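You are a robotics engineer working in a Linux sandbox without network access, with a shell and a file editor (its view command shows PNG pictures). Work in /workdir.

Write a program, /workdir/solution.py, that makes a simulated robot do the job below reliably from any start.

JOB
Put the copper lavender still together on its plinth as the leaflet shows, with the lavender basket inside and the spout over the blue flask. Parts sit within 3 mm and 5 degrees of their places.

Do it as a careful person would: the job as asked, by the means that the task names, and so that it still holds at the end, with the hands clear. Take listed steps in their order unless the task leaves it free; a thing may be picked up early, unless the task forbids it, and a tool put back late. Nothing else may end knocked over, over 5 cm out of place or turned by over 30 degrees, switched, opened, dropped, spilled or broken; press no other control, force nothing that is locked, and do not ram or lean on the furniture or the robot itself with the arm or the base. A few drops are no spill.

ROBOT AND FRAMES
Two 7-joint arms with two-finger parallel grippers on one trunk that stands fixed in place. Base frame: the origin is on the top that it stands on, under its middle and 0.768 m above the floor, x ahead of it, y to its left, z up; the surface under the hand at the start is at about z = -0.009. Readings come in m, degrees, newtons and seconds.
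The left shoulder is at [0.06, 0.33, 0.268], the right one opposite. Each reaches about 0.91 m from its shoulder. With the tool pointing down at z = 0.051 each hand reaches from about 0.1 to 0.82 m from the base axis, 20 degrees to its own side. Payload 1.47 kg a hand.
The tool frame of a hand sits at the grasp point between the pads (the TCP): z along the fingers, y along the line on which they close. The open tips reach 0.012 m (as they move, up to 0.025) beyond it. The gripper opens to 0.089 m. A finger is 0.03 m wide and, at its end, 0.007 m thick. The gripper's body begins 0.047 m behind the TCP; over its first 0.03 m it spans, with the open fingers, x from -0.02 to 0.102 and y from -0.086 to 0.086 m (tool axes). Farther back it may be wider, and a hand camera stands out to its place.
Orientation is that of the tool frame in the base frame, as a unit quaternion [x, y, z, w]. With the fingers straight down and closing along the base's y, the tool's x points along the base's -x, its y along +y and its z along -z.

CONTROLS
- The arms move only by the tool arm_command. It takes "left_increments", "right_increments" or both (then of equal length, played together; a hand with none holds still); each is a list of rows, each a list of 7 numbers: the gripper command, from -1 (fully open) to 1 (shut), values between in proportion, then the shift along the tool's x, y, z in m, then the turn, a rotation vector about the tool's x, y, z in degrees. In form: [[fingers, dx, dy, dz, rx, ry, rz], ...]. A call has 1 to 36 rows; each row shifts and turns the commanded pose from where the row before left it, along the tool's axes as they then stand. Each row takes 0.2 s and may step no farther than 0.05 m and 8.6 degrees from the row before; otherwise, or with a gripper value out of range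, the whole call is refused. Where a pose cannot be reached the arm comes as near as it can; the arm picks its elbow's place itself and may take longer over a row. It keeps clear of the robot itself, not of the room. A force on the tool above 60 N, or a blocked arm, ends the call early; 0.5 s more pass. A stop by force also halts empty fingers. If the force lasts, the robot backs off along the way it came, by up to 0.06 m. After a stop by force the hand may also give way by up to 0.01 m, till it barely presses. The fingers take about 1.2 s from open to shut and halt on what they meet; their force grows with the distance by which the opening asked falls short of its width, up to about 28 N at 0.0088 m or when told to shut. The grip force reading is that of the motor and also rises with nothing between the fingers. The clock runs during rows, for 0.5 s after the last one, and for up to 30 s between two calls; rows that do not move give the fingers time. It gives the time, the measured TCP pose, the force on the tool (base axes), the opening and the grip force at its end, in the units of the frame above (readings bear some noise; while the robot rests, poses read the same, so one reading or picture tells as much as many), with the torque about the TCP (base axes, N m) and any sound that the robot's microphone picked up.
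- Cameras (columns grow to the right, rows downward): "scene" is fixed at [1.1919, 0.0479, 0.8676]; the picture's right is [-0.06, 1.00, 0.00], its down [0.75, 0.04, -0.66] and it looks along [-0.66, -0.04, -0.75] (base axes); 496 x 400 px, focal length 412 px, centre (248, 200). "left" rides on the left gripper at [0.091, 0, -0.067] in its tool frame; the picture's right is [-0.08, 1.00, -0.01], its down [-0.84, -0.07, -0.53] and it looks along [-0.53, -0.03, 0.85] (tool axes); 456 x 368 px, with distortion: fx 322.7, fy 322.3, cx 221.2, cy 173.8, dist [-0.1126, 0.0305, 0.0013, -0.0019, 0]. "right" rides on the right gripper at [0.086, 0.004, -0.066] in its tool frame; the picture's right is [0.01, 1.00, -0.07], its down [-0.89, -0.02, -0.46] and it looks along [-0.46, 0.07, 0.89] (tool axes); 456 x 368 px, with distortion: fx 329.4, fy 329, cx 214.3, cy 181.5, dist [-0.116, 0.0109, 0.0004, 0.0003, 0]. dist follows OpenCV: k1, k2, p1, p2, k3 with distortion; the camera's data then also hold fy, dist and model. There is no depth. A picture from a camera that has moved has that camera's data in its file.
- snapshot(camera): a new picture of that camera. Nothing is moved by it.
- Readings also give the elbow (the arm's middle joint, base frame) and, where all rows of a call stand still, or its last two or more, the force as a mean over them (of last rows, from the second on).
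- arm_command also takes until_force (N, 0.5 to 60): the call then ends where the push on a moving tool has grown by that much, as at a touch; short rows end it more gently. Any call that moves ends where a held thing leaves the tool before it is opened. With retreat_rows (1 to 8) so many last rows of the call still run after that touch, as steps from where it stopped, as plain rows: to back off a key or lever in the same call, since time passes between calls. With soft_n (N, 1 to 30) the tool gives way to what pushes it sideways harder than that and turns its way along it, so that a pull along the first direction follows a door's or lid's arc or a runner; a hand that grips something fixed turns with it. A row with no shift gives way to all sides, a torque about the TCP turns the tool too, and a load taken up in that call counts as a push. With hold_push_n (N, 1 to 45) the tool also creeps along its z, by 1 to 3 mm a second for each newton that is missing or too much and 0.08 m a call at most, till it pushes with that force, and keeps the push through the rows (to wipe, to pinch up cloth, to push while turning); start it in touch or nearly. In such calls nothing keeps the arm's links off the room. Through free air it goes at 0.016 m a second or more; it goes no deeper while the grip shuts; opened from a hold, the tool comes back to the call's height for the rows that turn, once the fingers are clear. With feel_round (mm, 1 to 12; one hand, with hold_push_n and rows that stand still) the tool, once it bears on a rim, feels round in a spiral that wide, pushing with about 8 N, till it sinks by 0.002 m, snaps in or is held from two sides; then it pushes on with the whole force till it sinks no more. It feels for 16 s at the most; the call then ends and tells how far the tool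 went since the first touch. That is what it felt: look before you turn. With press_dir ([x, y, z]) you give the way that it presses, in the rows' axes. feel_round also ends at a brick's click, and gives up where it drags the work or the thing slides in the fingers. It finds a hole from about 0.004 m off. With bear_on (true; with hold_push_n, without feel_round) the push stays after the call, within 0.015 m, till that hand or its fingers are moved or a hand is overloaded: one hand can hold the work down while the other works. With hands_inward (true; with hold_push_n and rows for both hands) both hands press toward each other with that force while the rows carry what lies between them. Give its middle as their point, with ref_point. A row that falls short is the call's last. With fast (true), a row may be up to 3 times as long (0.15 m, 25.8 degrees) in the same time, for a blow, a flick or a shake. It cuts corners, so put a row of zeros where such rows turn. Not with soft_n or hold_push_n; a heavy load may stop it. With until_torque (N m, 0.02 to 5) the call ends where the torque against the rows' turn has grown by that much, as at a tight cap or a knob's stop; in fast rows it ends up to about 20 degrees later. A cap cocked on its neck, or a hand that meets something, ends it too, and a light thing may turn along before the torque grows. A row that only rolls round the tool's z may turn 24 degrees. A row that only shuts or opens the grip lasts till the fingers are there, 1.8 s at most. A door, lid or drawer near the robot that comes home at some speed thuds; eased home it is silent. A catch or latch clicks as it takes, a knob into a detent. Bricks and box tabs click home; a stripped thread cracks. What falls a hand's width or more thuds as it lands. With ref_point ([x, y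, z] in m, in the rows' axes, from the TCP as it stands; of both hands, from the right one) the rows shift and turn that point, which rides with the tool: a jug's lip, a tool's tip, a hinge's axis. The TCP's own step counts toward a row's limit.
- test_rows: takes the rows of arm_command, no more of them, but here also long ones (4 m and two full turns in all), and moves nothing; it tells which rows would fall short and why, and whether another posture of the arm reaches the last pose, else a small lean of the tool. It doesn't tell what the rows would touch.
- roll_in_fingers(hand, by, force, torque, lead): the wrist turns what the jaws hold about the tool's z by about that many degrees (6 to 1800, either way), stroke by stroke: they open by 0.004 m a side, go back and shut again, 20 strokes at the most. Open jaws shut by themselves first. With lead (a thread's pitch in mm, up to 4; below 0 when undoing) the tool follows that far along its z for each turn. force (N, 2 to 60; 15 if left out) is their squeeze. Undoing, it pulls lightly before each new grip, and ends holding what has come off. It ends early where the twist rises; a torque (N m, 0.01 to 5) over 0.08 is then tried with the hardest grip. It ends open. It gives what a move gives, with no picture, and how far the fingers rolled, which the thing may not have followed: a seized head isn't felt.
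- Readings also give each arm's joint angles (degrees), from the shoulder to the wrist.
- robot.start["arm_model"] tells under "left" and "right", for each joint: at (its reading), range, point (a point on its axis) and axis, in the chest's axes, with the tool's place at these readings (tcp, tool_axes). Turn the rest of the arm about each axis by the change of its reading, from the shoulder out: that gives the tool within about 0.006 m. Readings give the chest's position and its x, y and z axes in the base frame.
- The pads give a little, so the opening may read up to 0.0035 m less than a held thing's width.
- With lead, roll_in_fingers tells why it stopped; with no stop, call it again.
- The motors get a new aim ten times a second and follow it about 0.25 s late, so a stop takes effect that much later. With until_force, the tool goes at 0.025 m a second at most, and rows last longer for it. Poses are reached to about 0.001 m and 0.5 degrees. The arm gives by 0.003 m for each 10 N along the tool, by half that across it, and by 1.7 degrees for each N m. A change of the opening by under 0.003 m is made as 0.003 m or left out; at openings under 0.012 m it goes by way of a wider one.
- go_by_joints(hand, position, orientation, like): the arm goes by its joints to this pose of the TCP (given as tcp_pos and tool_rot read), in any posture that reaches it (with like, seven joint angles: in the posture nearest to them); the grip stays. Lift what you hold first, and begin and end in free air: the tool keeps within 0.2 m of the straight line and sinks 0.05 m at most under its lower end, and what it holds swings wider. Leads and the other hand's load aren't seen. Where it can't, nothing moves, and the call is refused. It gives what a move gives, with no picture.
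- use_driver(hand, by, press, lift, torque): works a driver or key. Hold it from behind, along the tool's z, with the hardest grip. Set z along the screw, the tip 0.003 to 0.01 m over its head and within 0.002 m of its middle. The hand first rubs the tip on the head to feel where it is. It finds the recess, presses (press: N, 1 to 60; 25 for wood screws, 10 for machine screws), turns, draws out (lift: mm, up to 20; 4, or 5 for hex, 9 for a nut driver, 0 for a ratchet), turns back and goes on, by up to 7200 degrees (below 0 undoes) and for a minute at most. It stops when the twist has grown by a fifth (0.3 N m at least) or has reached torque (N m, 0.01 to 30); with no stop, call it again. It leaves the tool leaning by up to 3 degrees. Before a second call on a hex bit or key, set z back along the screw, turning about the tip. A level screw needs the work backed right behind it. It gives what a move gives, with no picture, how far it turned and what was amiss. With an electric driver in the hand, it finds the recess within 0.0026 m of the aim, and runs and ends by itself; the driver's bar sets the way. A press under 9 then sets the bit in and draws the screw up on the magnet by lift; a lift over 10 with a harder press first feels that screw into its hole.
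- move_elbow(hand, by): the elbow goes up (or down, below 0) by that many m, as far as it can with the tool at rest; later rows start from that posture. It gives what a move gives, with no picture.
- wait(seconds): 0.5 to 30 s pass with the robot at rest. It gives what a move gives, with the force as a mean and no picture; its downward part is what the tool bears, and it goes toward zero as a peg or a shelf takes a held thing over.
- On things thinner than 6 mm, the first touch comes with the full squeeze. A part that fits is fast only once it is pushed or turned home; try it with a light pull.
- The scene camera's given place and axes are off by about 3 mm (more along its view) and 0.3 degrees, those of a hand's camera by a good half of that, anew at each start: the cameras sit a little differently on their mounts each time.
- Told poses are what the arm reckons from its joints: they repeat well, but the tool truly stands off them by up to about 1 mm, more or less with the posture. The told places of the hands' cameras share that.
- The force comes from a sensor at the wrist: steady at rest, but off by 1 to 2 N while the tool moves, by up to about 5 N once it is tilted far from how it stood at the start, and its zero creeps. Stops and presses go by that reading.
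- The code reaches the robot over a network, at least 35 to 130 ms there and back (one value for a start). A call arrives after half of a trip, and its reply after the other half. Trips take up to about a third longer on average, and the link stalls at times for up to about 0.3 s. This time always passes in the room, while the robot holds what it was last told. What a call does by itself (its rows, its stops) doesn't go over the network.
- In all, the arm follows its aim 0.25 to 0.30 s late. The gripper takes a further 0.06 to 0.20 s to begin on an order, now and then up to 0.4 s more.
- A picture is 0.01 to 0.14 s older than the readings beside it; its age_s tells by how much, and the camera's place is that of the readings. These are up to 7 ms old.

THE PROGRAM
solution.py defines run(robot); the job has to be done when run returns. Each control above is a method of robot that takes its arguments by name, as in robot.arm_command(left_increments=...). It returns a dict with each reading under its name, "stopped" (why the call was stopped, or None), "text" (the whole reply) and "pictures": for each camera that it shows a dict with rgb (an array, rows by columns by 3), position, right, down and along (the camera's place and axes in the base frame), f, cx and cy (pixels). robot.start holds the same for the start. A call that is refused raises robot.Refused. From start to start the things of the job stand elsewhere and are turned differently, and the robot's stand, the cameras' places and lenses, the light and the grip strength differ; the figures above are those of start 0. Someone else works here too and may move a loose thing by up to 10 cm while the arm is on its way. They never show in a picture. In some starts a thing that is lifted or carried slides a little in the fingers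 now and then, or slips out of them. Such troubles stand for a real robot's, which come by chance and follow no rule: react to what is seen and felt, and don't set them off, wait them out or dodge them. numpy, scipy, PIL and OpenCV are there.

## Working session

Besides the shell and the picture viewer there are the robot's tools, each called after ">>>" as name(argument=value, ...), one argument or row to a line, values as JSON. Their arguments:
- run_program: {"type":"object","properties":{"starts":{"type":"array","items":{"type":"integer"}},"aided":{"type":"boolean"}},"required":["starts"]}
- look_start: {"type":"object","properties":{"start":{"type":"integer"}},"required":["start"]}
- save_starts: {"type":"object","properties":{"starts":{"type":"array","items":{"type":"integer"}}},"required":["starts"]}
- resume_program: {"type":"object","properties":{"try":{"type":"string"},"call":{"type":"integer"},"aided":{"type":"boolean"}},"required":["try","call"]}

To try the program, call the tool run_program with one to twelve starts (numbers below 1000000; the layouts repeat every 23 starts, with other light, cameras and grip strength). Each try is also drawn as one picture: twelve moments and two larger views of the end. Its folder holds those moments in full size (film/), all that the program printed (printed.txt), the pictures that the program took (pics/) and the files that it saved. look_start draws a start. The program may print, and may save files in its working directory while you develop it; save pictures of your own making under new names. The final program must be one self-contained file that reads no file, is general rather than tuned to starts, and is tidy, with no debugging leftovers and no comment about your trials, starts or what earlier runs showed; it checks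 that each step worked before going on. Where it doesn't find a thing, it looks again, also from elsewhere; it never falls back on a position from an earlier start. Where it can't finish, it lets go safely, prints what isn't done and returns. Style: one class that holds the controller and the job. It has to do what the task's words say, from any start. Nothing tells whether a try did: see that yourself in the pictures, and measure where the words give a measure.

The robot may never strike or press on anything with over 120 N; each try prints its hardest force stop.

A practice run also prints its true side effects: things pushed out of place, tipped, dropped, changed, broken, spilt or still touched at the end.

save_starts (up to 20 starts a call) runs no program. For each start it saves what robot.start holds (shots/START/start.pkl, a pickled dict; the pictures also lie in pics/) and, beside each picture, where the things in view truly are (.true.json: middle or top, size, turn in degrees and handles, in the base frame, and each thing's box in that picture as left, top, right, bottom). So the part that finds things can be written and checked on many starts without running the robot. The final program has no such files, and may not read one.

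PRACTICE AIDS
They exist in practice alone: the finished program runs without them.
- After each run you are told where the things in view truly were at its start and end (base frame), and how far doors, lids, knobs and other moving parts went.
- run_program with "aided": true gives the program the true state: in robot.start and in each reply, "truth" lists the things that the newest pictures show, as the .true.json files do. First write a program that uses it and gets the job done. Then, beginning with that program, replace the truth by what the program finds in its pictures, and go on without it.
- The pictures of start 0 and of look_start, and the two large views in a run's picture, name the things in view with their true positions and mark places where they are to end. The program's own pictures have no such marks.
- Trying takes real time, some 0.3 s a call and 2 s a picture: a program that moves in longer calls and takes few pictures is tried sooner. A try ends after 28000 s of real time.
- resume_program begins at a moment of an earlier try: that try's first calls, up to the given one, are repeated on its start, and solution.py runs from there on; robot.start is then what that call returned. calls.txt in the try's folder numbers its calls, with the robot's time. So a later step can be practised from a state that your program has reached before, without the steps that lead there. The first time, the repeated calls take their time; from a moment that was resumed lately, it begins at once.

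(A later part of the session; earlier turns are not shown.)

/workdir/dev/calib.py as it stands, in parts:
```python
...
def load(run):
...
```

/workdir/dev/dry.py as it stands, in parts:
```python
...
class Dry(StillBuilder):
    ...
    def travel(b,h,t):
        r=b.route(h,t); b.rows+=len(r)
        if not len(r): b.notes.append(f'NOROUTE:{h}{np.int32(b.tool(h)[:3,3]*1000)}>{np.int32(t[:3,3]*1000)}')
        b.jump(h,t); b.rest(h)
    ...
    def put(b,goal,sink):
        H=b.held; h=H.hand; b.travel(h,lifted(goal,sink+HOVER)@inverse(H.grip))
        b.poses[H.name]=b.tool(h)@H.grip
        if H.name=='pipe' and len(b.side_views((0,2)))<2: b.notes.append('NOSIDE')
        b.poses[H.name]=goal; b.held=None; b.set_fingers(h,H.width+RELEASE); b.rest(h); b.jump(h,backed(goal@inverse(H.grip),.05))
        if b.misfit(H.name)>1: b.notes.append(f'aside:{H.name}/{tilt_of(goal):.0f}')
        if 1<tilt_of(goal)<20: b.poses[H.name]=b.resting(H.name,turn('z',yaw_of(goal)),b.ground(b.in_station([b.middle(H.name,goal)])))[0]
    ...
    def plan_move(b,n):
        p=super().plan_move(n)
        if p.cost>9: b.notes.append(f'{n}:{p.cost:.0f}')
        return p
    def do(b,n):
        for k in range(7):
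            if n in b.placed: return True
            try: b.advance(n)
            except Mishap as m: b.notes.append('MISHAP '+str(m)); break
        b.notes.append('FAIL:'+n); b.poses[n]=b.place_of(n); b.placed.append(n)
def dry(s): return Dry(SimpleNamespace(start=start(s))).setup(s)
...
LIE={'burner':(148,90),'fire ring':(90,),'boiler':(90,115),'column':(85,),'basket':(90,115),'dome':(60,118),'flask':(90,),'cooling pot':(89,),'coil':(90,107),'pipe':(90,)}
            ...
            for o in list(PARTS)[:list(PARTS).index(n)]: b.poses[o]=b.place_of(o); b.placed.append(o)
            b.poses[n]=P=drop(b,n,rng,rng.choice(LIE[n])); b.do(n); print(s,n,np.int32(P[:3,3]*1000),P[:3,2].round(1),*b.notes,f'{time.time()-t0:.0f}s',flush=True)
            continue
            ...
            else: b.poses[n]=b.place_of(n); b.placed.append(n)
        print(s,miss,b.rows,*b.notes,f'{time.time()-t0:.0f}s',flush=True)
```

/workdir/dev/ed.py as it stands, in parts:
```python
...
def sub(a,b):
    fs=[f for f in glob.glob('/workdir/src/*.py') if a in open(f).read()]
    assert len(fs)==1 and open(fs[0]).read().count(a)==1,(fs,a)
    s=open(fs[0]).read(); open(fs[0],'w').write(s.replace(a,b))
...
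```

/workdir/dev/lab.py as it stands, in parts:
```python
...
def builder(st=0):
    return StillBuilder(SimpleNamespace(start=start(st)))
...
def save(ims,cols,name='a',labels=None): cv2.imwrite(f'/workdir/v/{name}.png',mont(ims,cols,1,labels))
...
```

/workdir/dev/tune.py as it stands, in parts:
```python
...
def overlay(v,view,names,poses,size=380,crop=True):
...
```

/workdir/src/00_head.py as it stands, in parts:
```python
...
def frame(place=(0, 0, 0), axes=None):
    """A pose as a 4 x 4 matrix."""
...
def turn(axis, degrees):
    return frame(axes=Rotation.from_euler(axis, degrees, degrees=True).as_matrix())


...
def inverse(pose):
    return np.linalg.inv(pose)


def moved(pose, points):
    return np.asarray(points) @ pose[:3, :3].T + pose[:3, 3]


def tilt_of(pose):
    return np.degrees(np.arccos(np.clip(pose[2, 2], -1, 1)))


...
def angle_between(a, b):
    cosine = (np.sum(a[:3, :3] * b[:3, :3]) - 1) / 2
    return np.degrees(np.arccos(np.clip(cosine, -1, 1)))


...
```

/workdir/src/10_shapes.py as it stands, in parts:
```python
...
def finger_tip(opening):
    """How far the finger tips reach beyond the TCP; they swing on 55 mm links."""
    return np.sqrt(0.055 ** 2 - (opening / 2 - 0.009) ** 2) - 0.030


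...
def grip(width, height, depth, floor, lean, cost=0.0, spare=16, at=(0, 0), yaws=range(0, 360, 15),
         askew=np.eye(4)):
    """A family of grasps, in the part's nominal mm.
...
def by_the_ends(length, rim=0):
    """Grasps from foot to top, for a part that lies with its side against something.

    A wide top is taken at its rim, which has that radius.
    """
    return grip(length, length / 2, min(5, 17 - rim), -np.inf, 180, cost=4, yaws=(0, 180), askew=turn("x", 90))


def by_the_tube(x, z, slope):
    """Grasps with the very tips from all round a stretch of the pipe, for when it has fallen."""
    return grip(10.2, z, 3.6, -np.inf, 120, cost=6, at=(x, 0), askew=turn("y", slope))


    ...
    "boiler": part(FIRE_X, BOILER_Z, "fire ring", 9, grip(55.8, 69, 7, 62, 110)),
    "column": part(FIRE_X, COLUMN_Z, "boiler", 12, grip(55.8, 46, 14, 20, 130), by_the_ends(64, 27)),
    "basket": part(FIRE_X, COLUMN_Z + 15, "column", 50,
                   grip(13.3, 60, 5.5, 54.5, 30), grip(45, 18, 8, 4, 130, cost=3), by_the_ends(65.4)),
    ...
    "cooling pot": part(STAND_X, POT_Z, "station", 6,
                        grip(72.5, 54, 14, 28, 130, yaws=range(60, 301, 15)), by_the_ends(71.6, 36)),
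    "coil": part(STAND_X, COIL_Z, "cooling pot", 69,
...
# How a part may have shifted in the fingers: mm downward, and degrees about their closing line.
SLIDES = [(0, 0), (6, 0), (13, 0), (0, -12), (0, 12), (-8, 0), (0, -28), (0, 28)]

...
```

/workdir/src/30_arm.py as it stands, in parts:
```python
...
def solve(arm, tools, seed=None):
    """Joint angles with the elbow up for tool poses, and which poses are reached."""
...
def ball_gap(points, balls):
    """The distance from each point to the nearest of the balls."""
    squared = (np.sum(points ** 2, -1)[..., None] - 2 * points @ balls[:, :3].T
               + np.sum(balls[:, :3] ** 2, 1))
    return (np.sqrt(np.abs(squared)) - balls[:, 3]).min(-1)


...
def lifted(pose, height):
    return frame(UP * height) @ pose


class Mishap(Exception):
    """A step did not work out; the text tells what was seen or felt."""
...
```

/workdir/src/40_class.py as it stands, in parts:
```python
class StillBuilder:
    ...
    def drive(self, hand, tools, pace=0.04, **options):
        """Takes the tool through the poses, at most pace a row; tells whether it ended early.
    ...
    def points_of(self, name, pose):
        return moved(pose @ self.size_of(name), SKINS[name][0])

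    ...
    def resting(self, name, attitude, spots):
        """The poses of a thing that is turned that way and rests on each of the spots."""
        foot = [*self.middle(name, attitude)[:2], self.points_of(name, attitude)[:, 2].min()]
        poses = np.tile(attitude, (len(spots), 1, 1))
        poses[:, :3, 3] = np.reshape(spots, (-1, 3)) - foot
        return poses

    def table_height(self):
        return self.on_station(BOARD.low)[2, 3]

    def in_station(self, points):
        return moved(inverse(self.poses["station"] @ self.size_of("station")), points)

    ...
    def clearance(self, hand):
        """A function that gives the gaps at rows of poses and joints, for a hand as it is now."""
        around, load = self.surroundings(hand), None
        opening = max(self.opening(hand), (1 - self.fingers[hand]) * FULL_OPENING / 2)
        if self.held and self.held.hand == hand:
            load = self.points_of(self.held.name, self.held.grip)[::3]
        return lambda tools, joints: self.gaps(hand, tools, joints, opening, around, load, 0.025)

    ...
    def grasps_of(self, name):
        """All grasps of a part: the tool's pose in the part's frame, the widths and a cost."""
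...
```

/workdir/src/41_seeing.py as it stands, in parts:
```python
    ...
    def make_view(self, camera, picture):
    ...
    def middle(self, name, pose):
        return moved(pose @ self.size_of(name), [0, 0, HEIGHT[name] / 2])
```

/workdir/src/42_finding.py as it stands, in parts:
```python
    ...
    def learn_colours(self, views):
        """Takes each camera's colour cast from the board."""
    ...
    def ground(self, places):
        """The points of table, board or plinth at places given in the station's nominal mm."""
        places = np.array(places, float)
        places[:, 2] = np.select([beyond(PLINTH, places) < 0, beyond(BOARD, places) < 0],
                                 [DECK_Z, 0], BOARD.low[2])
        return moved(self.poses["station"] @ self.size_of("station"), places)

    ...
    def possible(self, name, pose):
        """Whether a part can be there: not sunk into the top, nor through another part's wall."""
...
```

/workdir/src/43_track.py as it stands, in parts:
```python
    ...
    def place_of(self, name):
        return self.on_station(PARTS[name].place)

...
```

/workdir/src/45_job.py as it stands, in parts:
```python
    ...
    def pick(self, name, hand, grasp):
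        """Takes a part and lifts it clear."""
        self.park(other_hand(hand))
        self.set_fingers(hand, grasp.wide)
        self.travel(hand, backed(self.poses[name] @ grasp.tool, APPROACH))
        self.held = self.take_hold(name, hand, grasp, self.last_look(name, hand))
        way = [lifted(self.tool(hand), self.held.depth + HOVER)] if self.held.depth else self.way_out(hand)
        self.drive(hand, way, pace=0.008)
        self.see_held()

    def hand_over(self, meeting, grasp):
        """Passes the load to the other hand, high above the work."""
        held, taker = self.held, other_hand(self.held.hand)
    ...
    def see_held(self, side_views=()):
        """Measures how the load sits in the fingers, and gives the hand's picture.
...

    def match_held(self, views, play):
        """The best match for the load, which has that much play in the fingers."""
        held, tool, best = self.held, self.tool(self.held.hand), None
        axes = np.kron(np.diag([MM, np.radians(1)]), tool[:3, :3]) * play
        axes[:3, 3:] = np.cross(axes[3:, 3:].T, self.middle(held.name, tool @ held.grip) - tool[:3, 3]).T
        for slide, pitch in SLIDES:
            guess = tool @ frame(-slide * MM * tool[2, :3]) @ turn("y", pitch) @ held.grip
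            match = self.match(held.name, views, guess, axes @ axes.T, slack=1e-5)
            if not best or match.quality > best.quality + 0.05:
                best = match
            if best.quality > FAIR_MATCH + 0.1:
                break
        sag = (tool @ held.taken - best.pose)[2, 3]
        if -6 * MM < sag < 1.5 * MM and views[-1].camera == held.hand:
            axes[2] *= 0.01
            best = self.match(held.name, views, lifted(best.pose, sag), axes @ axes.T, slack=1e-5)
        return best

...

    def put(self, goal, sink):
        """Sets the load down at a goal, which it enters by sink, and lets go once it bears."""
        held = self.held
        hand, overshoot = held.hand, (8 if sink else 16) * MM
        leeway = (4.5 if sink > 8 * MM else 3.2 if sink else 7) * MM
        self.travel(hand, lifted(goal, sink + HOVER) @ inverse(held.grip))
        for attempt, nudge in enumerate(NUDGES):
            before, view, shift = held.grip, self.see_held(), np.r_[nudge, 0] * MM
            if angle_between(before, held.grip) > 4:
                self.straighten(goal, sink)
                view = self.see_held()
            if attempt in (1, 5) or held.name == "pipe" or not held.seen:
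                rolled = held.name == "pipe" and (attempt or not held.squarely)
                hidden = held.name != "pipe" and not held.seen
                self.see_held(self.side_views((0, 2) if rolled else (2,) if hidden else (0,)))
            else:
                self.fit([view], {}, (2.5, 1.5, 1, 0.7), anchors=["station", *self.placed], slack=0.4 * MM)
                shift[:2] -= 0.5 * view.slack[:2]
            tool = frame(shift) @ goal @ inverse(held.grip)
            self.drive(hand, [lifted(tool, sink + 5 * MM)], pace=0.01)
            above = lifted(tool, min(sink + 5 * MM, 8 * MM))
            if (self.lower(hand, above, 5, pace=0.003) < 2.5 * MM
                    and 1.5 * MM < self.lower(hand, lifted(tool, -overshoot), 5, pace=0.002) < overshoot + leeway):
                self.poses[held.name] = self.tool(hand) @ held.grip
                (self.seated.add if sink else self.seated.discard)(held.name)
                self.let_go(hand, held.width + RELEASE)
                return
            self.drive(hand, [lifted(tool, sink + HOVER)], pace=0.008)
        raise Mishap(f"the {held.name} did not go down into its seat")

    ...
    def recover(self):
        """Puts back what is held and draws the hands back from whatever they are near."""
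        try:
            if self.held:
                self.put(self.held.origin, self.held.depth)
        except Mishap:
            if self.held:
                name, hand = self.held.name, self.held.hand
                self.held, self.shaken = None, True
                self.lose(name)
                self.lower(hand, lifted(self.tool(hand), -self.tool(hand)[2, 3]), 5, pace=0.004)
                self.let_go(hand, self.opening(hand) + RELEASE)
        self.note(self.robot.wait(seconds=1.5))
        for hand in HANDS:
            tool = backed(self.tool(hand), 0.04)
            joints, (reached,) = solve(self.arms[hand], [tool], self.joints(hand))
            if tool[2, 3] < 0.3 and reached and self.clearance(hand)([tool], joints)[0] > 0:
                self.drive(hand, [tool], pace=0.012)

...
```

```bash
cd /workdir/dev; cat ../src/41_seeing.py; sed -n '/def match(/,/def spun/p' ../src/42_finding.py | head -80
```

```text
    # ------------------------------------------------------------ seeing

    def make_view(self, camera, picture):
        axes = np.array([picture["right"], picture["down"], picture["along"]]).T
        told = frame(picture["position"], Rotation.from_matrix(axes).as_matrix())
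        rgb = picture["rgb"]
        return SimpleNamespace(
            camera=camera, told=told, pose=told @ self.mount_fix[camera],
            focal=np.array([picture["f"], picture.get("fy", picture["f"])]),
            centre=np.array([picture["cx"], picture["cy"]]) - 0.5,
            dist=picture.get("dist", np.zeros(5)), size=np.array(rgb.shape[1::-1]),
            edges=edge_field(rgb), colours=log_colours(rgb), paints=None, slack=np.zeros(3),
            hands=[(self.tool(hand), self.opening(hand)) for hand in HANDS],
            robot=np.vstack([self.trunk * [1, 1, 1, 0.75]]
                            + [arm_balls(self.arms[hand], self.joints(hand))[0] * [1, 1, 1, 1.3]
                               for hand in HANDS if hand != camera]))

    def size_of(self, name):
        """The matrix that takes a model's nominal mm to metres."""
        wide, high = (1, 1) if name == "leaflet" else self.scale
        return np.diag([wide * MM, wide * MM, high * MM, 1])

    def unhidden(self, view, points, poses):
        """Which points are in the picture and not behind the robot or one of the posed things."""
        eye = view.pose[:3, 3]
        shown = in_frame(view, project(view, points))
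        centres, radii = view.robot[:, :3] - eye, view.robot[:, 3]
        passing = unit(points - eye) @ centres.T
        shown &= ~np.any((np.sum(centres ** 2, 1) - passing ** 2 < radii ** 2) & (passing > 0)
                         & (passing < np.linalg.norm(points - eye, axis=1, keepdims=True)), 1)
        for hand, (tool, opening) in zip(HANDS, view.hands):
            boxes = hand_boxes(opening)[4 if hand == view.camera else 0:]
            local, local_eye = moved(inverse(tool), points), moved(inverse(tool), eye)
            enter, leave = ray_span(boxes[:, None, 0] - MM, boxes[:, None, 1] + MM,
                                    local, local_eye - local)
            shown &= ~np.any(enter < np.minimum(leave, 1), 0)
        for name, pose in poses.items():
            back = inverse(pose @ self.size_of(name))
            shown[shown] = ~hidden_by(SHAPES[name], moved(back, points[shown]), moved(back, eye))
        return shown

    def seen_outline(self, view, name, poses, pieces=None):
        """The visible outline of a thing as points and tangents in its own model."""
        model = poses[name] @ self.size_of(name)
        eye = moved(inverse(model), view.pose[:3, 3])
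        step = 3 * np.linalg.norm(eye - [0, 0, 40]) / view.focal[0]
        points, tangents, outward = outline(pieces or SHAPES[name], eye, step)
        shown = self.unhidden(view, moved(model, points + 0.7 * outward), poses)
        shown &= np.abs(np.sum(tangents * unit(eye - points), 1)) < 0.95
        return points[shown], tangents[shown]

    def drawn(self, view, name, pose, points, tangents):
        """An outline's points in the base frame, their pixels and their normals in the picture."""
        model = pose @ self.size_of(name)
        places = moved(model, points)
        pixels = project(view, places)
        ahead = unit(project(view, moved(model, points + 0.1 * tangents)) - pixels)
        return places, pixels, ahead[:, ::-1] * [1, -1]

    def fit(self, views, guesses, spreads=(4, 2.5, 1.5, 1, 0.8), anchors=(), slack=0.3 * MM,
            calibrate=False):
        """Lays the outlines of things on the edges of several pictures at once.

        guesses maps a name to (pose, doubt), doubt being the 6 x 6 covariance of a shift and
        a turn about the thing's middle. Anchors are things that stay where they are known to
        be, and each camera may stand off its place by about slack. With calibrate, the size of
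        the kit and the cameras' mounts are fitted too.
        """
        poses = {**self.poses, **{name: pose for name, (pose, _) in guesses.items()}}
        blocks = {name: doubt for name, (_, doubt) in guesses.items()}
        blocks.update({k: np.eye(3) * slack ** 2 for k in range(len(views))})
        if calibrate:
            blocks["scale"] = np.eye(2) * 0.04 ** 2
            for camera in {view.camera for view in views}:
                loose = 2 if camera == "scene" else 1
                blocks[camera] = doubt_of(1.5 * loose, 2 * loose, 0.2 * loose, 0.2 * loose)
        ends = np.cumsum([len(block) for block in blocks.values()])
        slot = {key: slice(end - len(block), end) for (key, block), end in zip(blocks.items(), ends)}
        prior, total = np.zeros((ends[-1], ends[-1])), np.zeros(ends[-1])
        for key, block in blocks.items():
            prior[slot[key], slot[key]] = inverse(block)

        def place_cameras():
            for k, view in enumerate(views):
                view.slack = total[slot[k]].copy()
                view.pose = frame(view.slack) @ view.told @ self.mount_fix[view.camera]

        place_cameras()
        for stage, spread in enumerate(spreads):
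            if stage % 2 == 0:
                lines = {(k, name): self.seen_outline(view, name, poses)
                         for k, view in enumerate(views) for name in (*guesses, *anchors)}
            for _ in range(3):
                stiffness, pull = prior.copy(), -prior @ total
                for (k, name), (points, tangents) in lines.items():
                    if len(points) < 5:
                        continue
                    view, pose = views[k], poses[name]
                    places, pixels, normals = self.drawn(view, name, pose, points, tangents)
                    twins = None
                    if name == "pipe" and spread > 1:
                        across = unit(np.cross(view.pose[:3, 3] - places, tangents @ pose[:3, :3].T))
                        twins = project(view, places + 2 * PIPE_RADIUS * MM * self.scale[0] * across)
                    offset, trust = nearest_edges(view, pixels, normals, spread, twins)
                    nudged = project(view, places + 1e-5 * np.eye(3)[:, None])
                    rate = np.sum((nudged - pixels) * normals, 2).T / 1e-5
                    rows = np.zeros((len(points), len(total)))
                    rows[:, slot[k]] = -rate
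                    if name in guesses:
                        lever = places - self.middle(name, pose)
                        rows[:, slot[name]] = np.hstack([rate, np.cross(lever, rate)])
                    if calibrate:
                        stretch = (rate @ pose[:3, :3]) * points * MM
                        rows[:, slot["scale"]] = stretch @ [[1, 0], [1, 0], [0, 1]]
                        twist, axes = np.cross(places - view.pose[:3, 3], rate), view.pose[:3, :3]
                        rows[:, slot[view.camera]] = -np.hstack([rate @ axes, twist @ axes])
                    weighted = rows.T * trust / spread ** 2
                    stiffness += weighted @ rows
                    pull += weighted @ offset
                step = np.linalg.solve(stiffness, pull)
                total += step
                for name in guesses:
                    shift, rotvec = step[slot[name]].reshape(2, 3)
                    pivot = self.middle(name, poses[name])
                    poses[name] = frame(shift) @ turn_about(pivot, rotvec) @ poses[name]
                if calibrate:
                    self.scale = self.scale + step[slot["scale"]]
                    for camera in {view.camera for view in views}:
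                        shift, rotvec = step[slot[camera]].reshape(2, 3)
                        self.mount_fix[camera] @= frame(shift) @ turn_about(np.zeros(3), rotvec)
                place_cameras()
        return {name: poses[name] for name in guesses}

    def middle(self, name, pose):
        return moved(pose @ self.size_of(name), [0, 0, HEIGHT[name] / 2])

    def match(self, name, views, pose, doubt, spin=False, **options):
        """Fits a thing from a guess. Quality runs from 0 to 1; evidence grows with the outline.

        A held part fills so much of the picture that less of its paint stands out.
        """
        views = [view for view in views if in_frame(view, project(view, self.middle(name, pose)), -20)]
        pose = self.fit(views, {name: (pose, doubt)}, (6, 4, 2.5, 1.5, 1, 0.7), **options)[name]
        if spin and name in POINTERS:
            pose, _ = self.spun(name, views, pose)
            pose = self.fit(views, {name: (pose, doubt_of(2, 2, 2, 0.5))}, (1, 0.7), **options)[name]
        paint = self.likeness(name, views, [pose])[0, 0] / (0.08 if self.held and self.held.name == name else 0.2)
        shares = self.agreement(name, views, pose) * min(1, paint)
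        fineness = sum(view.focal[0] / np.linalg.norm((view.pose - pose)[:3, 3]) for view in views)
        return SimpleNamespace(pose=pose, quality=shares.sum() / (len(shares) + 5),
                               evidence=np.sum(shares - POOR_MATCH) / (fineness + 300))

    def possible(self, name, pose):
        """Whether a part can be there: not sunk into the top, nor through another part's wall."""
        if name not in PARTS:
            return True
        points = self.points_of(name, pose)[::3]
        for other in set(PARTS) & set(self.poses) - {name}:
            theirs = self.points_of(other, self.poses[other])[::3]
            if min(share_within(other, moved(inverse(self.poses[other] @ self.size_of(other)), points)),
                   share_within(name, moved(inverse(pose @ self.size_of(name)), theirs))) > 0.06:
                return False
        return np.mean(points[:, 2] < self.ground(self.in_station(points))[:, 2] - 6 * MM) < 0.01

    def unexplained(self, view, name):
        """A copy of a view in which the edges of all other known things are faint."""
        kept = np.ones(view.edges.shape[:2], np.float32)
        others = {other: pose for other, pose in self.poses.items() if other != name}
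        for other, pose in others.items():
            _, pixels, normals = self.drawn(view, other, pose, *self.seen_outline(view, other, others))
            dashes = pixels[:, None] + np.array([-2, 2])[:, None] * normals[:, None, ::-1] * [1, -1]
            cv2.polylines(kept, np.int32(dashes * 8), False, 0.05, 2, shift=3)
        return SimpleNamespace(**{**vars(view), "edges": view.edges * kept[..., None]})

    def search(self, name, views, near=None):
        """The best match for a thing in any attitude: anywhere, or else near a point."""
        views = [self.unexplained(view, name) for view in views]
        spots = self.likely_spots(name, views, near)
        guesses = self.candidates(name, views, spots, True)
        if name in PARTS:
            guesses += self.candidates(name, views, spots, False) + [self.place_of(name)]
        if name == "pipe":
            guesses.append(self.on_station(PIPE_REST))

        def merit(match):
            upright = 1.4 if tilt_of(match.pose) < (8 if name == "pipe" else 35) else 1
            return self.possible(name, match.pose) * max(match.evidence, 1e-5) * match.quality * upright

        best = max((self.match(name, views, pose, doubt_of(6, 3, 12, 12)) for pose in guesses), key=merit)
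        if name in PARTS:
            upended = best.pose @ frame(moved(self.size_of(name), UP * HEIGHT[name])) @ turn("x", 180)
            best = max(best, self.match(name, views, upended, doubt_of(6, 3, 12, 12)), key=merit)
        best = self.match(name, views, best.pose, doubt_of(3, 2, 3, 3), spin=True)
        best.quality *= self.possible(name, best.pose)
        return best
```

```bash
cd /workdir/dev && cat > t26.py <<'EOF'
from dry import *
b0=dry(1028)
for o in list(PARTS)[:7]: b0.poses[o]=b0.place_of(o); b0.placed.append(o)
n='cooling pot'
try: g=pickle.load(open('/tmp/g1028.pkl','rb'))
except Exception:
    g=vars(b0.plan_move(n).grasp); pickle.dump(g,open('/tmp/g1028.pkl','wb'))
ims=[];lab=[]
for run in('031','029'):
    b=builder(1028); b.poses=dict(b0.poses); b.scale=b0.scale; b.placed=b0.placed
    st=b.reading; b.poses=dry(1028).poses; b.learn_colours([b.make_view(c,st['pictures'][c]) for c in st['pictures']]); b.poses=dict(b0.poses)
    s=pickle.load(open(f'/workdir/runs/{run}_start1028/s.pkl','rb')); b.reading=s
    v=b.make_view('left',s['pictures']['left']); v.rgb=s['pictures']['left']['rgb']
    b.held=SimpleNamespace(name=n,hand='left',width=.075,taken=inverse(g['tool']),grip=inverse(g['tool']))
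    tool=b.tool('left'); b.poses[n]=tool@b.held.grip
    old=list(SLIDES)
    for sl in [old]+[[(k,0)] for k in(0,6,13,20,24,28,32,36)]:
        SLIDES[:]=sl; m=b.match_held([v],USUAL_PLAY); print(run,sl[-1],round(m.quality,2),(m.pose-b.poses[n])[:3,3]*1000,round(tilt_of(m.pose),1))
        if sl is old or sl[0][0]==28: ims.append(overlay(b,v,[n],{**b.poses,n:m.pose},crop=False,size=400)); lab.append(f'{run} {sl[-1]} {m.quality:.2f}')
    SLIDES[:]=old
save(ims,2,'a',lab)
EOF
mkdir -p ../v; OMP_NUM_THREADS=1 python3 t26.py; grep -n "_MATCH" ../src/*.py | head -3
```

```text
031 (0, 28) 0.08 [ 0.16  1.91 -0.63] 98.6
031 (0, 0) 0.08 [ 0.16  1.91 -0.63] 98.6
031 (6, 0) 0.04 [ 0.11 -1.   -8.34] 101.6
031 (13, 0) 0.1 [ -2.29   0.22 -16.03] 101.2
031 (20, 0) 0.09 [ -4.68   0.63 -21.75] 101.9
031 (24, 0) 0.11 [ -4.43   1.24 -23.93] 104.7
031 (28, 0) 0.11 [ -2.94   1.05 -27.85] 104.3
031 (32, 0) 0.13 [ -1.54   0.78 -28.61] 105.9
031 (36, 0) 0.11 [ -1.54   0.18 -36.06] 100.3
029 (0, 28) 0.02 [-0.09  0.18 -2.17] 88.8
029 (0, 0) 0.02 [-0.09  0.18 -2.17] 88.8
029 (6, 0) 0.03 [-1.26  1.48 -8.6 ] 93.9
029 (13, 0) 0.05 [  0.3    1.87 -16.02] 92.9
029 (20, 0) 0.08 [  0.19  -0.99 -22.78] 92.9
029 (24, 0) 0.09 [  0.32  -0.1  -25.53] 93.8
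029 (28, 0) 0.06 [  1.58  -2.   -29.61] 96.0
029 (32, 0) 0.06 [  0.78  -1.   -33.05] 94.7
029 (36, 0) 0.09 [  0.78  -0.56 -34.45] 95.9
../src/20_pictures.py:4:FAINT_MATCH, POOR_MATCH, FAIR_MATCH = 0.24, 0.3, 0.42
../src/42_finding.py:146:                               evidence=np.sum(shares - POOR_MATCH) / (fineness + 300))
../src/43_track.py:9:            if self.agreement("station", views, self.poses["station"]).mean() > POOR_MATCH:
```

```bash
cd /workdir/dev && python3 - <<'EOF'
s=open('t26.py').read()
a=s.index('try: g='); z=s.index('ims=[]')
s=s[:a]+'''R0=frame(axes=Rotation.from_quat([0.045,0.905,0.02,-0.422]).as_matrix())
g=vars(min(b0.grasps_of(n),key=lambda g:angle_between(b0.poses[n]@g.tool,R0))); print(b0.poses[n]@g['tool'])
'''+s[z:]
open('t26.py','w').write(s)
EOF
OMP_NUM_THREADS=1 python3 t26.py
```

```text
[[-0.64  0.1  -0.76  0.02]
 [ 0.07  0.99  0.08 -0.13]
 [ 0.77  0.   -0.64  0.06]
 [ 0.    0.    0.    1.  ]]
031 (0, 28) 0.24 [  2.37   0.53 -21.58] 3.1
031 (0, 0) 0.17 [ 2.52 -0.81  0.08] 4.2
031 (6, 0) 0.2 [ 4.03  0.57 -9.4 ] 0.8
031 (13, 0) 0.24 [  2.37   0.53 -21.58] 3.1
031 (20, 0) 0.66 [ -4.03   0.92 -30.84] 0.1
031 (24, 0) 0.66 [ -4.03   0.92 -30.85] 0.1
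031 (28, 0) 0.66 [ -4.02   0.92 -30.87] 0.1
031 (32, 0) 0.37 [ -3.54   0.94 -34.94] 1.1
031 (36, 0) 0.37 [ -3.3    0.69 -35.23] 0.9
029 (0, 28) 0.18 [-4.5   0.23  0.01] 3.2
029 (0, 0) 0.18 [-4.5   0.23  0.01] 3.2
029 (6, 0) 0.19 [-1.59  0.82 -7.  ] 3.9
029 (13, 0) 0.23 [ -4.19   1.3  -15.42] 8.4
029 (20, 0) 0.38 [  2.27  -1.09 -29.33] 4.7
029 (24, 0) 0.71 [  2.37  -0.22 -33.89] 6.4
029 (28, 0) 0.71 [  2.37  -0.23 -33.9 ] 6.4
029 (32, 0) 0.71 [  2.37  -0.23 -33.91] 6.4
029 (36, 0) 0.71 [  2.36  -0.23 -33.93] 6.4
```

View /workdir/v/a.png

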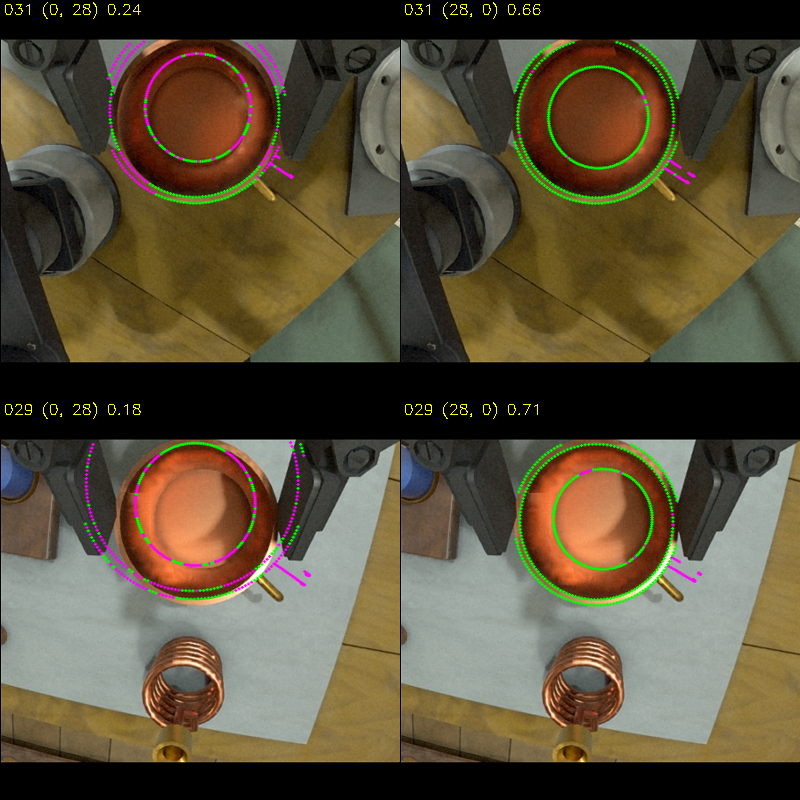

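```bash
cd /workdir/dev && cat ed.py && python3 - <<'EOF'
from ed import *
sub("SLIDES = [(0, 0), (6, 0), (13, 0), (0, -12), (0, 12), (-8, 0), (0, -28), (0, 28)]",
    "SLIDES = [(0, 0), (6, 0), (13, 0), (0, -12), (0, 12), (21, 0), (29, 0), (37, 0), (-8, 0), (0, -28), (0, 28)]")
sub("""        self.drive(hand, way, pace=0.008)
        self.see_held()
""","""        self.drive(hand, way, pace=0.008)
        self.see_held()
        if np.linalg.norm((inverse(self.held.grip) - grasp.tool)[:3, 3]) > HOVER:
            raise Mishap(f"the {name} has slid too far in the fingers to be carried")
""")
sub('''    def match_held(self, views, play):''','''    def longest_slide(self, tool):
        """How far the load may sink in the fingers of a hand at that pose and still be held."""
        points, width = self.points_of(self.held.name, self.held.grip), self.held.width
        flanks = moved(tool, points[np.abs(points[:, 1]) > width / 2 - 4 * MM])
        tips = moved(tool, [(side, 0, finger_tip(width)) for side in (-0.015, 0.015)])
        return np.max(flanks[:, 2] - tips[:, 2].min(), initial=HOVER)

    def match_held(self, views, play):''')
sub("""        for slide, pitch in SLIDES:
            guess""","""        for slide, pitch in SLIDES:
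            if slide * MM > self.longest_slide(tool):
                continue
            guess""")
sub("""        leeway = (4.5 if sink > 8 * MM else 3.2 if sink else 7) * MM
        self.travel(hand, lifted(goal, sink + HOVER) @ inverse(held.grip))
""","""        leeway = (4.5 if sink > 8 * MM else 3.2 if sink else 7) * MM
        self.hover(lifted(goal, sink))
""")
sub('''    def put(self, goal, sink):''','''    def hover(self, pose):
        """Takes the load to above a pose; given room, so high that it stays clear if it slides on the way."""
        hand, tool = self.held.hand, pose @ inverse(self.held.grip)
        high = lifted(tool, min(self.longest_slide(tool), 0.04))
        joints, (reached,) = solve(self.arms[hand], [high])
        roomy = reached and self.clearance(hand)([high], joints)[0] > 0.01
        self.travel(hand, high if roomy else lifted(tool, HOVER))

    def put(self, goal, sink):''')
sub("""            if self.held:
                self.put(self.held.origin, self.held.depth)
""","""            if self.held:
                self.see_held()
                self.put(self.held.origin, self.held.depth)
""")
EOF
sed -i 's/H=b.held; h=H.hand; b.travel(h,lifted(goal,sink+HOVER)@inverse(H.grip))/H=b.held; h=H.hand; b.hover(lifted(goal,sink)); b.highs=getattr(b,"highs",[])+[round(((b.tool(h)@H.grip)[2,3]-goal[2,3]-sink)*1000)]/; s/print(s,miss,b.rows,/print(s,miss,b.rows,b.highs,/' dry.py
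cat > t27.py <<'EOF'
"""lying parts between the mast and the right foot"""
from dry import *
n=sys.argv[1]
for s in range(int(sys.argv[2]),int(sys.argv[3])):
    rng=np.random.default_rng(s); b=dry((16,21,13,8)[s%4]); t0=time.time()
    for o in list(PARTS)[:list(PARTS).index(n)]: b.poses[o]=b.place_of(o); b.placed.append(o)
    if s==0:
        A=turn('z',171)@turn('y',90)@turn('z',90); P=b.resting(n,A,[[.05,-.131,b.table_height()]])[0]
    else:
      home=b.poses[n][:3,3].copy()
      for _ in range(999):
        c=home+rng.normal(0,.04,3)
        P=b.resting(n,turn('z',rng.uniform(0,360))@turn('y',LIE[n][0])@turn('z',rng.uniform(70,290)),b.ground(b.in_station([c])))[0]
        if ball_gap(b.points_of(n,P),b.trunk).min()>0 and b.possible(n,P): break
    b.poses[n]=P; b.do(n); print(s,np.int32(b.middle(n,P)*1000),P[:3,2].round(1),P[:3,0].round(1),*b.notes,f'{time.time()-t0:.0f}s',flush=True)
EOF
export OMP_NUM_THREADS=1; (timeout 560 python3 dry.py layouts 0 23 > /tmp/dy.txt 2>&1 & timeout 560 python3 t27.py 'cooling pot' 0 12 > /tmp/d27.txt 2>&1; wait); cat /tmp/dy.txt /tmp/d27.txt
```

```text
import glob,re
def sub(a,b):
    fs=[f for f in glob.glob('/workdir/src/*.py') if a in open(f).read()]
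    assert len(fs)==1 and open(fs[0]).read().count(a)==1,(fs,a)
    s=open(fs[0]).read(); open(fs[0],'w').write(s.replace(a,b))
def redef(name,text):
    """replaces a whole function or method"""
    for f in glob.glob('/workdir/src/*.py'):
        s=open(f).read(); m=re.search(r'^( *)def '+name+r'\(.*\n(?:(?:\\1 +.*)?\n)*'.replace('\\\\1','\\1'),s,re.M)
        if m:
            old=m.group(0); tail=old[len(old.rstrip('\n')):]
            open(f,'w').write(s[:m.start()]+(text.strip('\n')+tail if text else '')+s[m.end():]); return
    raise KeyError(name)
0 [] 950 [15, 26, 15, 34, 15, 15, 21, 35, 17, 24] 29s
1 [] 1024 [15, 25, 15, 36, 15, 15, 20, 32, 16, 23] 23s
2 [] 880 [15, 25, 15, 33, 15, 15, 21, 37, 16, 23] FAR:cooling pot[0.32 0.32 0.32] 27s
3 [] 981 [15, 25, 15, 38, 15, 15, 20, 37, 16, 23] back:cooling pot 29s
4 [] 986 [15, 25, 15, 36, 15, 15, 21, 37, 16, 23] back:cooling pot 33s
5 [] 905 [15, 26, 15, 38, 15, 15, 21, 15, 17, 23] back:column back:cooling pot 31s
6 [] 918 [15, 26, 15, 36, 15, 15, 21, 39, 17, 24] 27s
7 [] 911 [15, 26, 15, 33, 15, 15, 21, 38, 17, 23] 23s
8 [] 949 [15, 26, 15, 36, 15, 15, 21, 38, 17, 24] 28s
9 [] 1145 [15, 26, 15, 38, 38, 15, 15, 21, 32, 19, 23] column:inf aside:cooling pot/0 FAR:column[0.32 0.32] back:column 41s
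10 [] 1046 [15, 25, 15, 36, 15, 15, 20, 15, 16, 23] 29s
11 [] 1011 [15, 26, 15, 32, 15, 15, 20, 31, 16, 23] FAR:flask[0.32 0.32] 21s
12 [] 1104 [15, 25, 15, 31, 15, 15, 20, 31, 16, 23] 20s
13 [] 961 [15, 26, 15, 35, 15, 15, 21, 38, 17, 24] back:cooling pot 20s
14 [] 960 [15, 26, 15, 32, 15, 15, 20, 31, 16, 23] 24s
15 [] 993 [15, 26, 15, 37, 15, 15, 21, 37, 17, 24] back:cooling pot 26s
16 [] 1177 [15, 26, 15, 38, 15, 15, 21, 38, 32, 17, 23] back:column cooling pot:14 back:cooling pot aside:cooling pot/0 45s
17 [] 1107 [15, 26, 15, 32, 15, 15, 20, 31, 16, 23] 26s
18 [] 940 [15, 25, 15, 31, 15, 15, 20, 31, 16, 23] 21s
19 [] 989 [15, 26, 15, 32, 15, 15, 21, 32, 17, 24] 23s
0 [  50 -131   31] [-1.   0.2  0. ] [-0.2 -1.  -0. ] cooling pot:inf MISHAP no way was found to take hold of the cooling pot FAIL:cooling pot 73s
1 [ 116 -116   40] [ 0.9 -0.3  0. ] [0.2 0.6 0.8] aside:cooling pot/0 11s
2 [ 188 -252   47] [-0.2  1.   0. ] [0.6 0.1 0.8] aside:cooling pot/0 6s
3 [ 167 -238   48] [-0.9 -0.5  0. ] [-0.4  0.7  0.6] cooling pot:inf MISHAP no way was found to take hold of the cooling pot FAIL:cooling pot 28s
4 [ 109 -206   42] [0.4 0.9 0. ] [ 0.4 -0.2  0.9] aside:cooling pot/0 9s
5 [  70 -202   28] [-0.2  1.   0. ] [-1.  -0.2 -0.1] FAR:cooling pot[0.32 0.32 0.42] cooling pot:21 back:cooling pot aside:cooling pot/89 aside:cooling pot/0 69s
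6 [ 184 -168   47] [-0.7  0.7  0. ] [ 0.7  0.7 -0.3] aside:cooling pot/0 11s
7 [ 158 -212   48] [0.2 1.  0. ] [-0.7  0.1  0.7] aside:cooling pot/0 12s
8 [ -50 -182   31] [ 0.2 -1.   0. ] [-1.  -0.2  0.1] FAR:cooling pot[0.42 0.32 0.42] cooling pot:20 back:cooling pot NOROUTE:left[  38 -160   94]>[ 170 -185   77] aside:cooling pot/89 aside:cooling pot/0 59s
9 [  70 -139   40] [ 0.2 -1.   0. ] [-0.7 -0.1  0.7] aside:cooling pot/89 aside:cooling pot/0 42s
10 [ 147 -205   47] [-0.9  0.5  0. ] [ 0.4  0.9 -0.2] cooling pot:17 back:cooling pot NOROUTE:left[ 122 -159  119]>[ 282 -252  104] aside:cooling pot/0 28s
11 [ 159 -170   48] [1.  0.2 0. ] [-0.2  1.   0.2] aside:cooling pot/0 16s
```

```bash
cd /workdir/dev && python3 - <<'EOF'
from ed import *
sub('''def by_the_tube(''','''def by_the_foot(width):
    """Grasps from below, for a part that lies with its top turned to where no hand can get."""
    return grip(width, 18, 14, -np.inf, 60, cost=4, askew=turn("x", 180))


def by_the_tube(''')
sub('''12, grip(55.8, 46, 14, 20, 130), by_the_ends(64, 27)),''','''12,
                   grip(55.8, 46, 14, 20, 130), by_the_ends(64, 27)),''')
sub('''yaws=range(60, 301, 15)), by_the_ends(71.6, 36)),''','''yaws=range(60, 301, 15)), by_the_ends(71.6, 36), by_the_foot(72.5)),''')
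sub('''12,
                   grip(55.8, 46, 14, 20, 130), by_the_ends(64, 27)),''','''12, grip(55.8, 46, 14, 20, 130), by_the_ends(64, 27)),''')
EOF
grep -n '"column":\|"cooling pot":' -A3 ../src/10_shapes.py | head -30
export OMP_NUM_THREADS=1; (timeout 560 python3 t27.py column 1 24 > /tmp/dy.txt 2>&1 & timeout 560 python3 t27.py 'cooling pot' 0 24 > /tmp/d27.txt 2>&1; wait); cat /tmp/dy.txt /tmp/d27.txt
```

```text
62:    "cooling pot": tube("brass", 3, [(37, 0, 18), (70, 0, 14.2), (75, 0, 13.4), (76.9, 0, 10),
63-                                     (76.9, 0, 4)]),
64-    "coil": tube("copper", 2.7, [(28.9, 0.5, 55.4), (24.9, 12, 55.1), (10.9, 10, 62), (0, 0, 67.9)]),
65-}
--
88:    "column": [
89-        lathe("copper", [(0, 0), (22.8, 0), (22.8, 10.3), (27.4, 10.3), (27.4, 55), (28.3, 60),
90-                         (28.3, 64), (25.6, 64), (23.6, 59), (23.6, 12.5), (0, 12.5)])],
91-    "basket": [
--
102:    "cooling pot": [
103-        lathe("copper", [(0, 0), (36.2, 0), (36.2, 62), (37.4, 68), (37.4, 71.6), (34.5, 71.6),
104-                         (34.1, 2.3), (0, 2.3)]),
105-        POINTERS["cooling pot"]],
--
374:    "column": part(FIRE_X, COLUMN_Z, "boiler", 12, grip(55.8, 46, 14, 20, 130), by_the_ends(64, 27)),
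375-    "basket": part(FIRE_X, COLUMN_Z + 15, "column", 50,
376-                   grip(13.3, 60, 5.5, 54.5, 30), grip(45, 18, 8, 4, 130, cost=3), by_the_ends(65.4)),
377-    "dome": part(FIRE_X, COLUMN_Z + 53, "column", 26,
--
381:    "cooling pot": part(STAND_X, POT_Z, "station", 6,
382-                        grip(72.5, 54, 14, 28, 130, yaws=range(60, 301, 15)), by_the_ends(71.6, 36), by_the_foot(72.5)),
383-    "coil": part(STAND_X, COIL_Z, "cooling pot", 69,
384-                 grip(21.6, 108, 9, 80, 45), grip(62, 30, 10, 4, 130, cost=3)),
--
392:COVERED_BY = {"burner": "boiler", "fire ring": "boiler", "boiler": "column", "column": "dome",
393-              "basket": "dome", "coil": "pipe"}
394-ALLOWED_SHIFT, ALLOWED_ANGLE = 3 * MM, 5.0
395-
1 [ 289 -207   32] [ 0.9 -0.3  0.1] [0.1 0.6 0.7] column:9 aside:column/85 column:12 aside:column/0 36s
2 [ 301 -368   40] [0.8 0.5 0.1] [ 0.1 -0.4  0.9] aside:column/0 6s
3 [ 314 -353   40] [-0.9 -0.5  0.1] [ 0.5 -0.9  0. ] column:11 aside:column/0 10s
4 [ 200 -215   34] [ 0.2 -1.   0.1] [-0.9 -0.3 -0.3] column:16 back:column aside:column/0 14s
5 [ 243 -292   32] [-0.2  1.   0.1] [-1.  -0.2 -0.1] aside:column/0 10s
6 [ 336 -276   40] [-0.7  0.7  0.1] [ 0.7  0.7 -0.3] column:10 aside:column/85 aside:column/0 39s
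7 [ 233 -239   40] [0.2 1.  0.1] [-0.7  0.   0.7] column:16 back:column aside:column/85 aside:column/0 58s
8 [ 221 -281   34] [0.3 0.9 0.1] [ 0.9 -0.4  0.4] aside:column/0 12s
9 [ 243 -230   32] [ 0.2 -1.   0.1] [-0.7 -0.1  0.7] aside:column/0 7s
10 [ 249 -377   40] [0.6 0.8 0.1] [-0.  -0.1  1. ] aside:column/0 9s
11 [ 234 -196   40] [1.  0.2 0.1] [-0.2  1.   0.2] aside:column/0 8s
12 [ 190 -237   34] [0.4 0.9 0.1] [-0.5  0.2  0.8] aside:column/0 9s
13 [ 349 -363   21] [-0.1  1.   0.1] [-1.  -0.1 -0.1] FAR:column[0.32 0.42] aside:column/0 12s
14 [ 343 -346   40] [-1.   0.2  0.1] [0.1 0.3 1. ] column:16 aside:column/0 14s
15 [ 265 -308   40] [ 0.2 -1.   0.1] [-1.  -0.2  0.2] aside:column/0 6s
16 [ 167 -253   34] [-0.6  0.8  0.1] [0.4 0.2 0.9] back:column aside:column/0 10s
17 [ 276 -272   32] [1.  0.1 0.1] [-0.1  0.8  0.6] aside:column/0 7s
18 [ 276 -393   40] [0.9 0.5 0.1] [ 0.5 -0.8 -0.2] aside:column/0 6s
19 [ 218 -211   40] [0.9 0.4 0.1] [-0.3  0.6  0.7] aside:column/0 13s
20 [ 176 -230   34] [-1.  -0.1  0.1] [ 0.1 -0.3  0.9] column:13 back:column aside:column/85 NOROUTE:left[682 396  87]>[651 398 179] aside:column/0 99s
21 [ 290 -179   32] [0.8 0.5 0.1] [ 0.2 -0.4  0.9] column:13 aside:column/0 10s
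22 [ 229 -310   40] [0.9 0.3 0.1] [-0.  -0.2  1. ] back:column aside:column/0 7s
23 [ 255 -242   40] [0.8 0.7 0.1] [ 0.3 -0.5  0.8] column:10 aside:column/0 12s
0 [  50 -131   31] [-1.   0.2  0. ] [-0.2 -1.  -0. ] cooling pot:16 aside:cooling pot/90 aside:cooling pot/0 85s
1 [ 116 -116   40] [ 0.9 -0.3  0. ] [0.2 0.6 0.8] aside:cooling pot/0 13s
2 [ 188 -252   47] [-0.2  1.   0. ] [0.6 0.1 0.8] aside:cooling pot/0 7s
3 [ 167 -238   48] [-0.9 -0.5  0. ] [-0.4  0.7  0.6] cooling pot:10 aside:cooling pot/89 aside:cooling pot/0 40s
4 [ 109 -206   42] [0.4 0.9 0. ] [ 0.4 -0.2  0.9] aside:cooling pot/0 10s
5 [  70 -202   28] [-0.2  1.   0. ] [-1.  -0.2 -0.1] FAR:cooling pot[0.32 0.32 0.42] cooling pot:21 back:cooling pot aside:cooling pot/89 aside:cooling pot/0 81s
6 [ 184 -168   47] [-0.7  0.7  0. ] [ 0.7  0.7 -0.3] aside:cooling pot/0 12s
7 [ 158 -212   48] [0.2 1.  0. ] [-0.7  0.1  0.7] aside:cooling pot/0 13s
8 [ -50 -182   31] [ 0.2 -1.   0. ] [-1.  -0.2  0.1] FAR:cooling pot[0.42 0.32 0.42] cooling pot:20 back:cooling pot NOROUTE:left[  38 -160   94]>[ 170 -185   77] aside:cooling pot/89 aside:cooling pot/0 73s
9 [  70 -139   40] [ 0.2 -1.   0. ] [-0.7 -0.1  0.7] aside:cooling pot/89 aside:cooling pot/0 51s
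10 [ 147 -205   47] [-0.9  0.5  0. ] [ 0.4  0.9 -0.2] cooling pot:17 back:cooling pot NOROUTE:left[ 122 -159  119]>[ 282 -252  104] aside:cooling pot/0 31s
11 [ 159 -170   48] [1.  0.2 0. ] [-0.2  1.   0.2] aside:cooling pot/0 17s
12 [ -28 -154   31] [ 0.8 -0.6  0. ] [-0.6 -0.8  0.2] FAR:cooling pot[0.32 0.32 0.42] cooling pot:inf MISHAP no way was found to take hold of the cooling pot FAIL:cooling pot 52s
13 [117 -76  40] [ 0.8 -0.5  0. ] [-0.5 -0.8 -0.3] aside:cooling pot/0 16s
```

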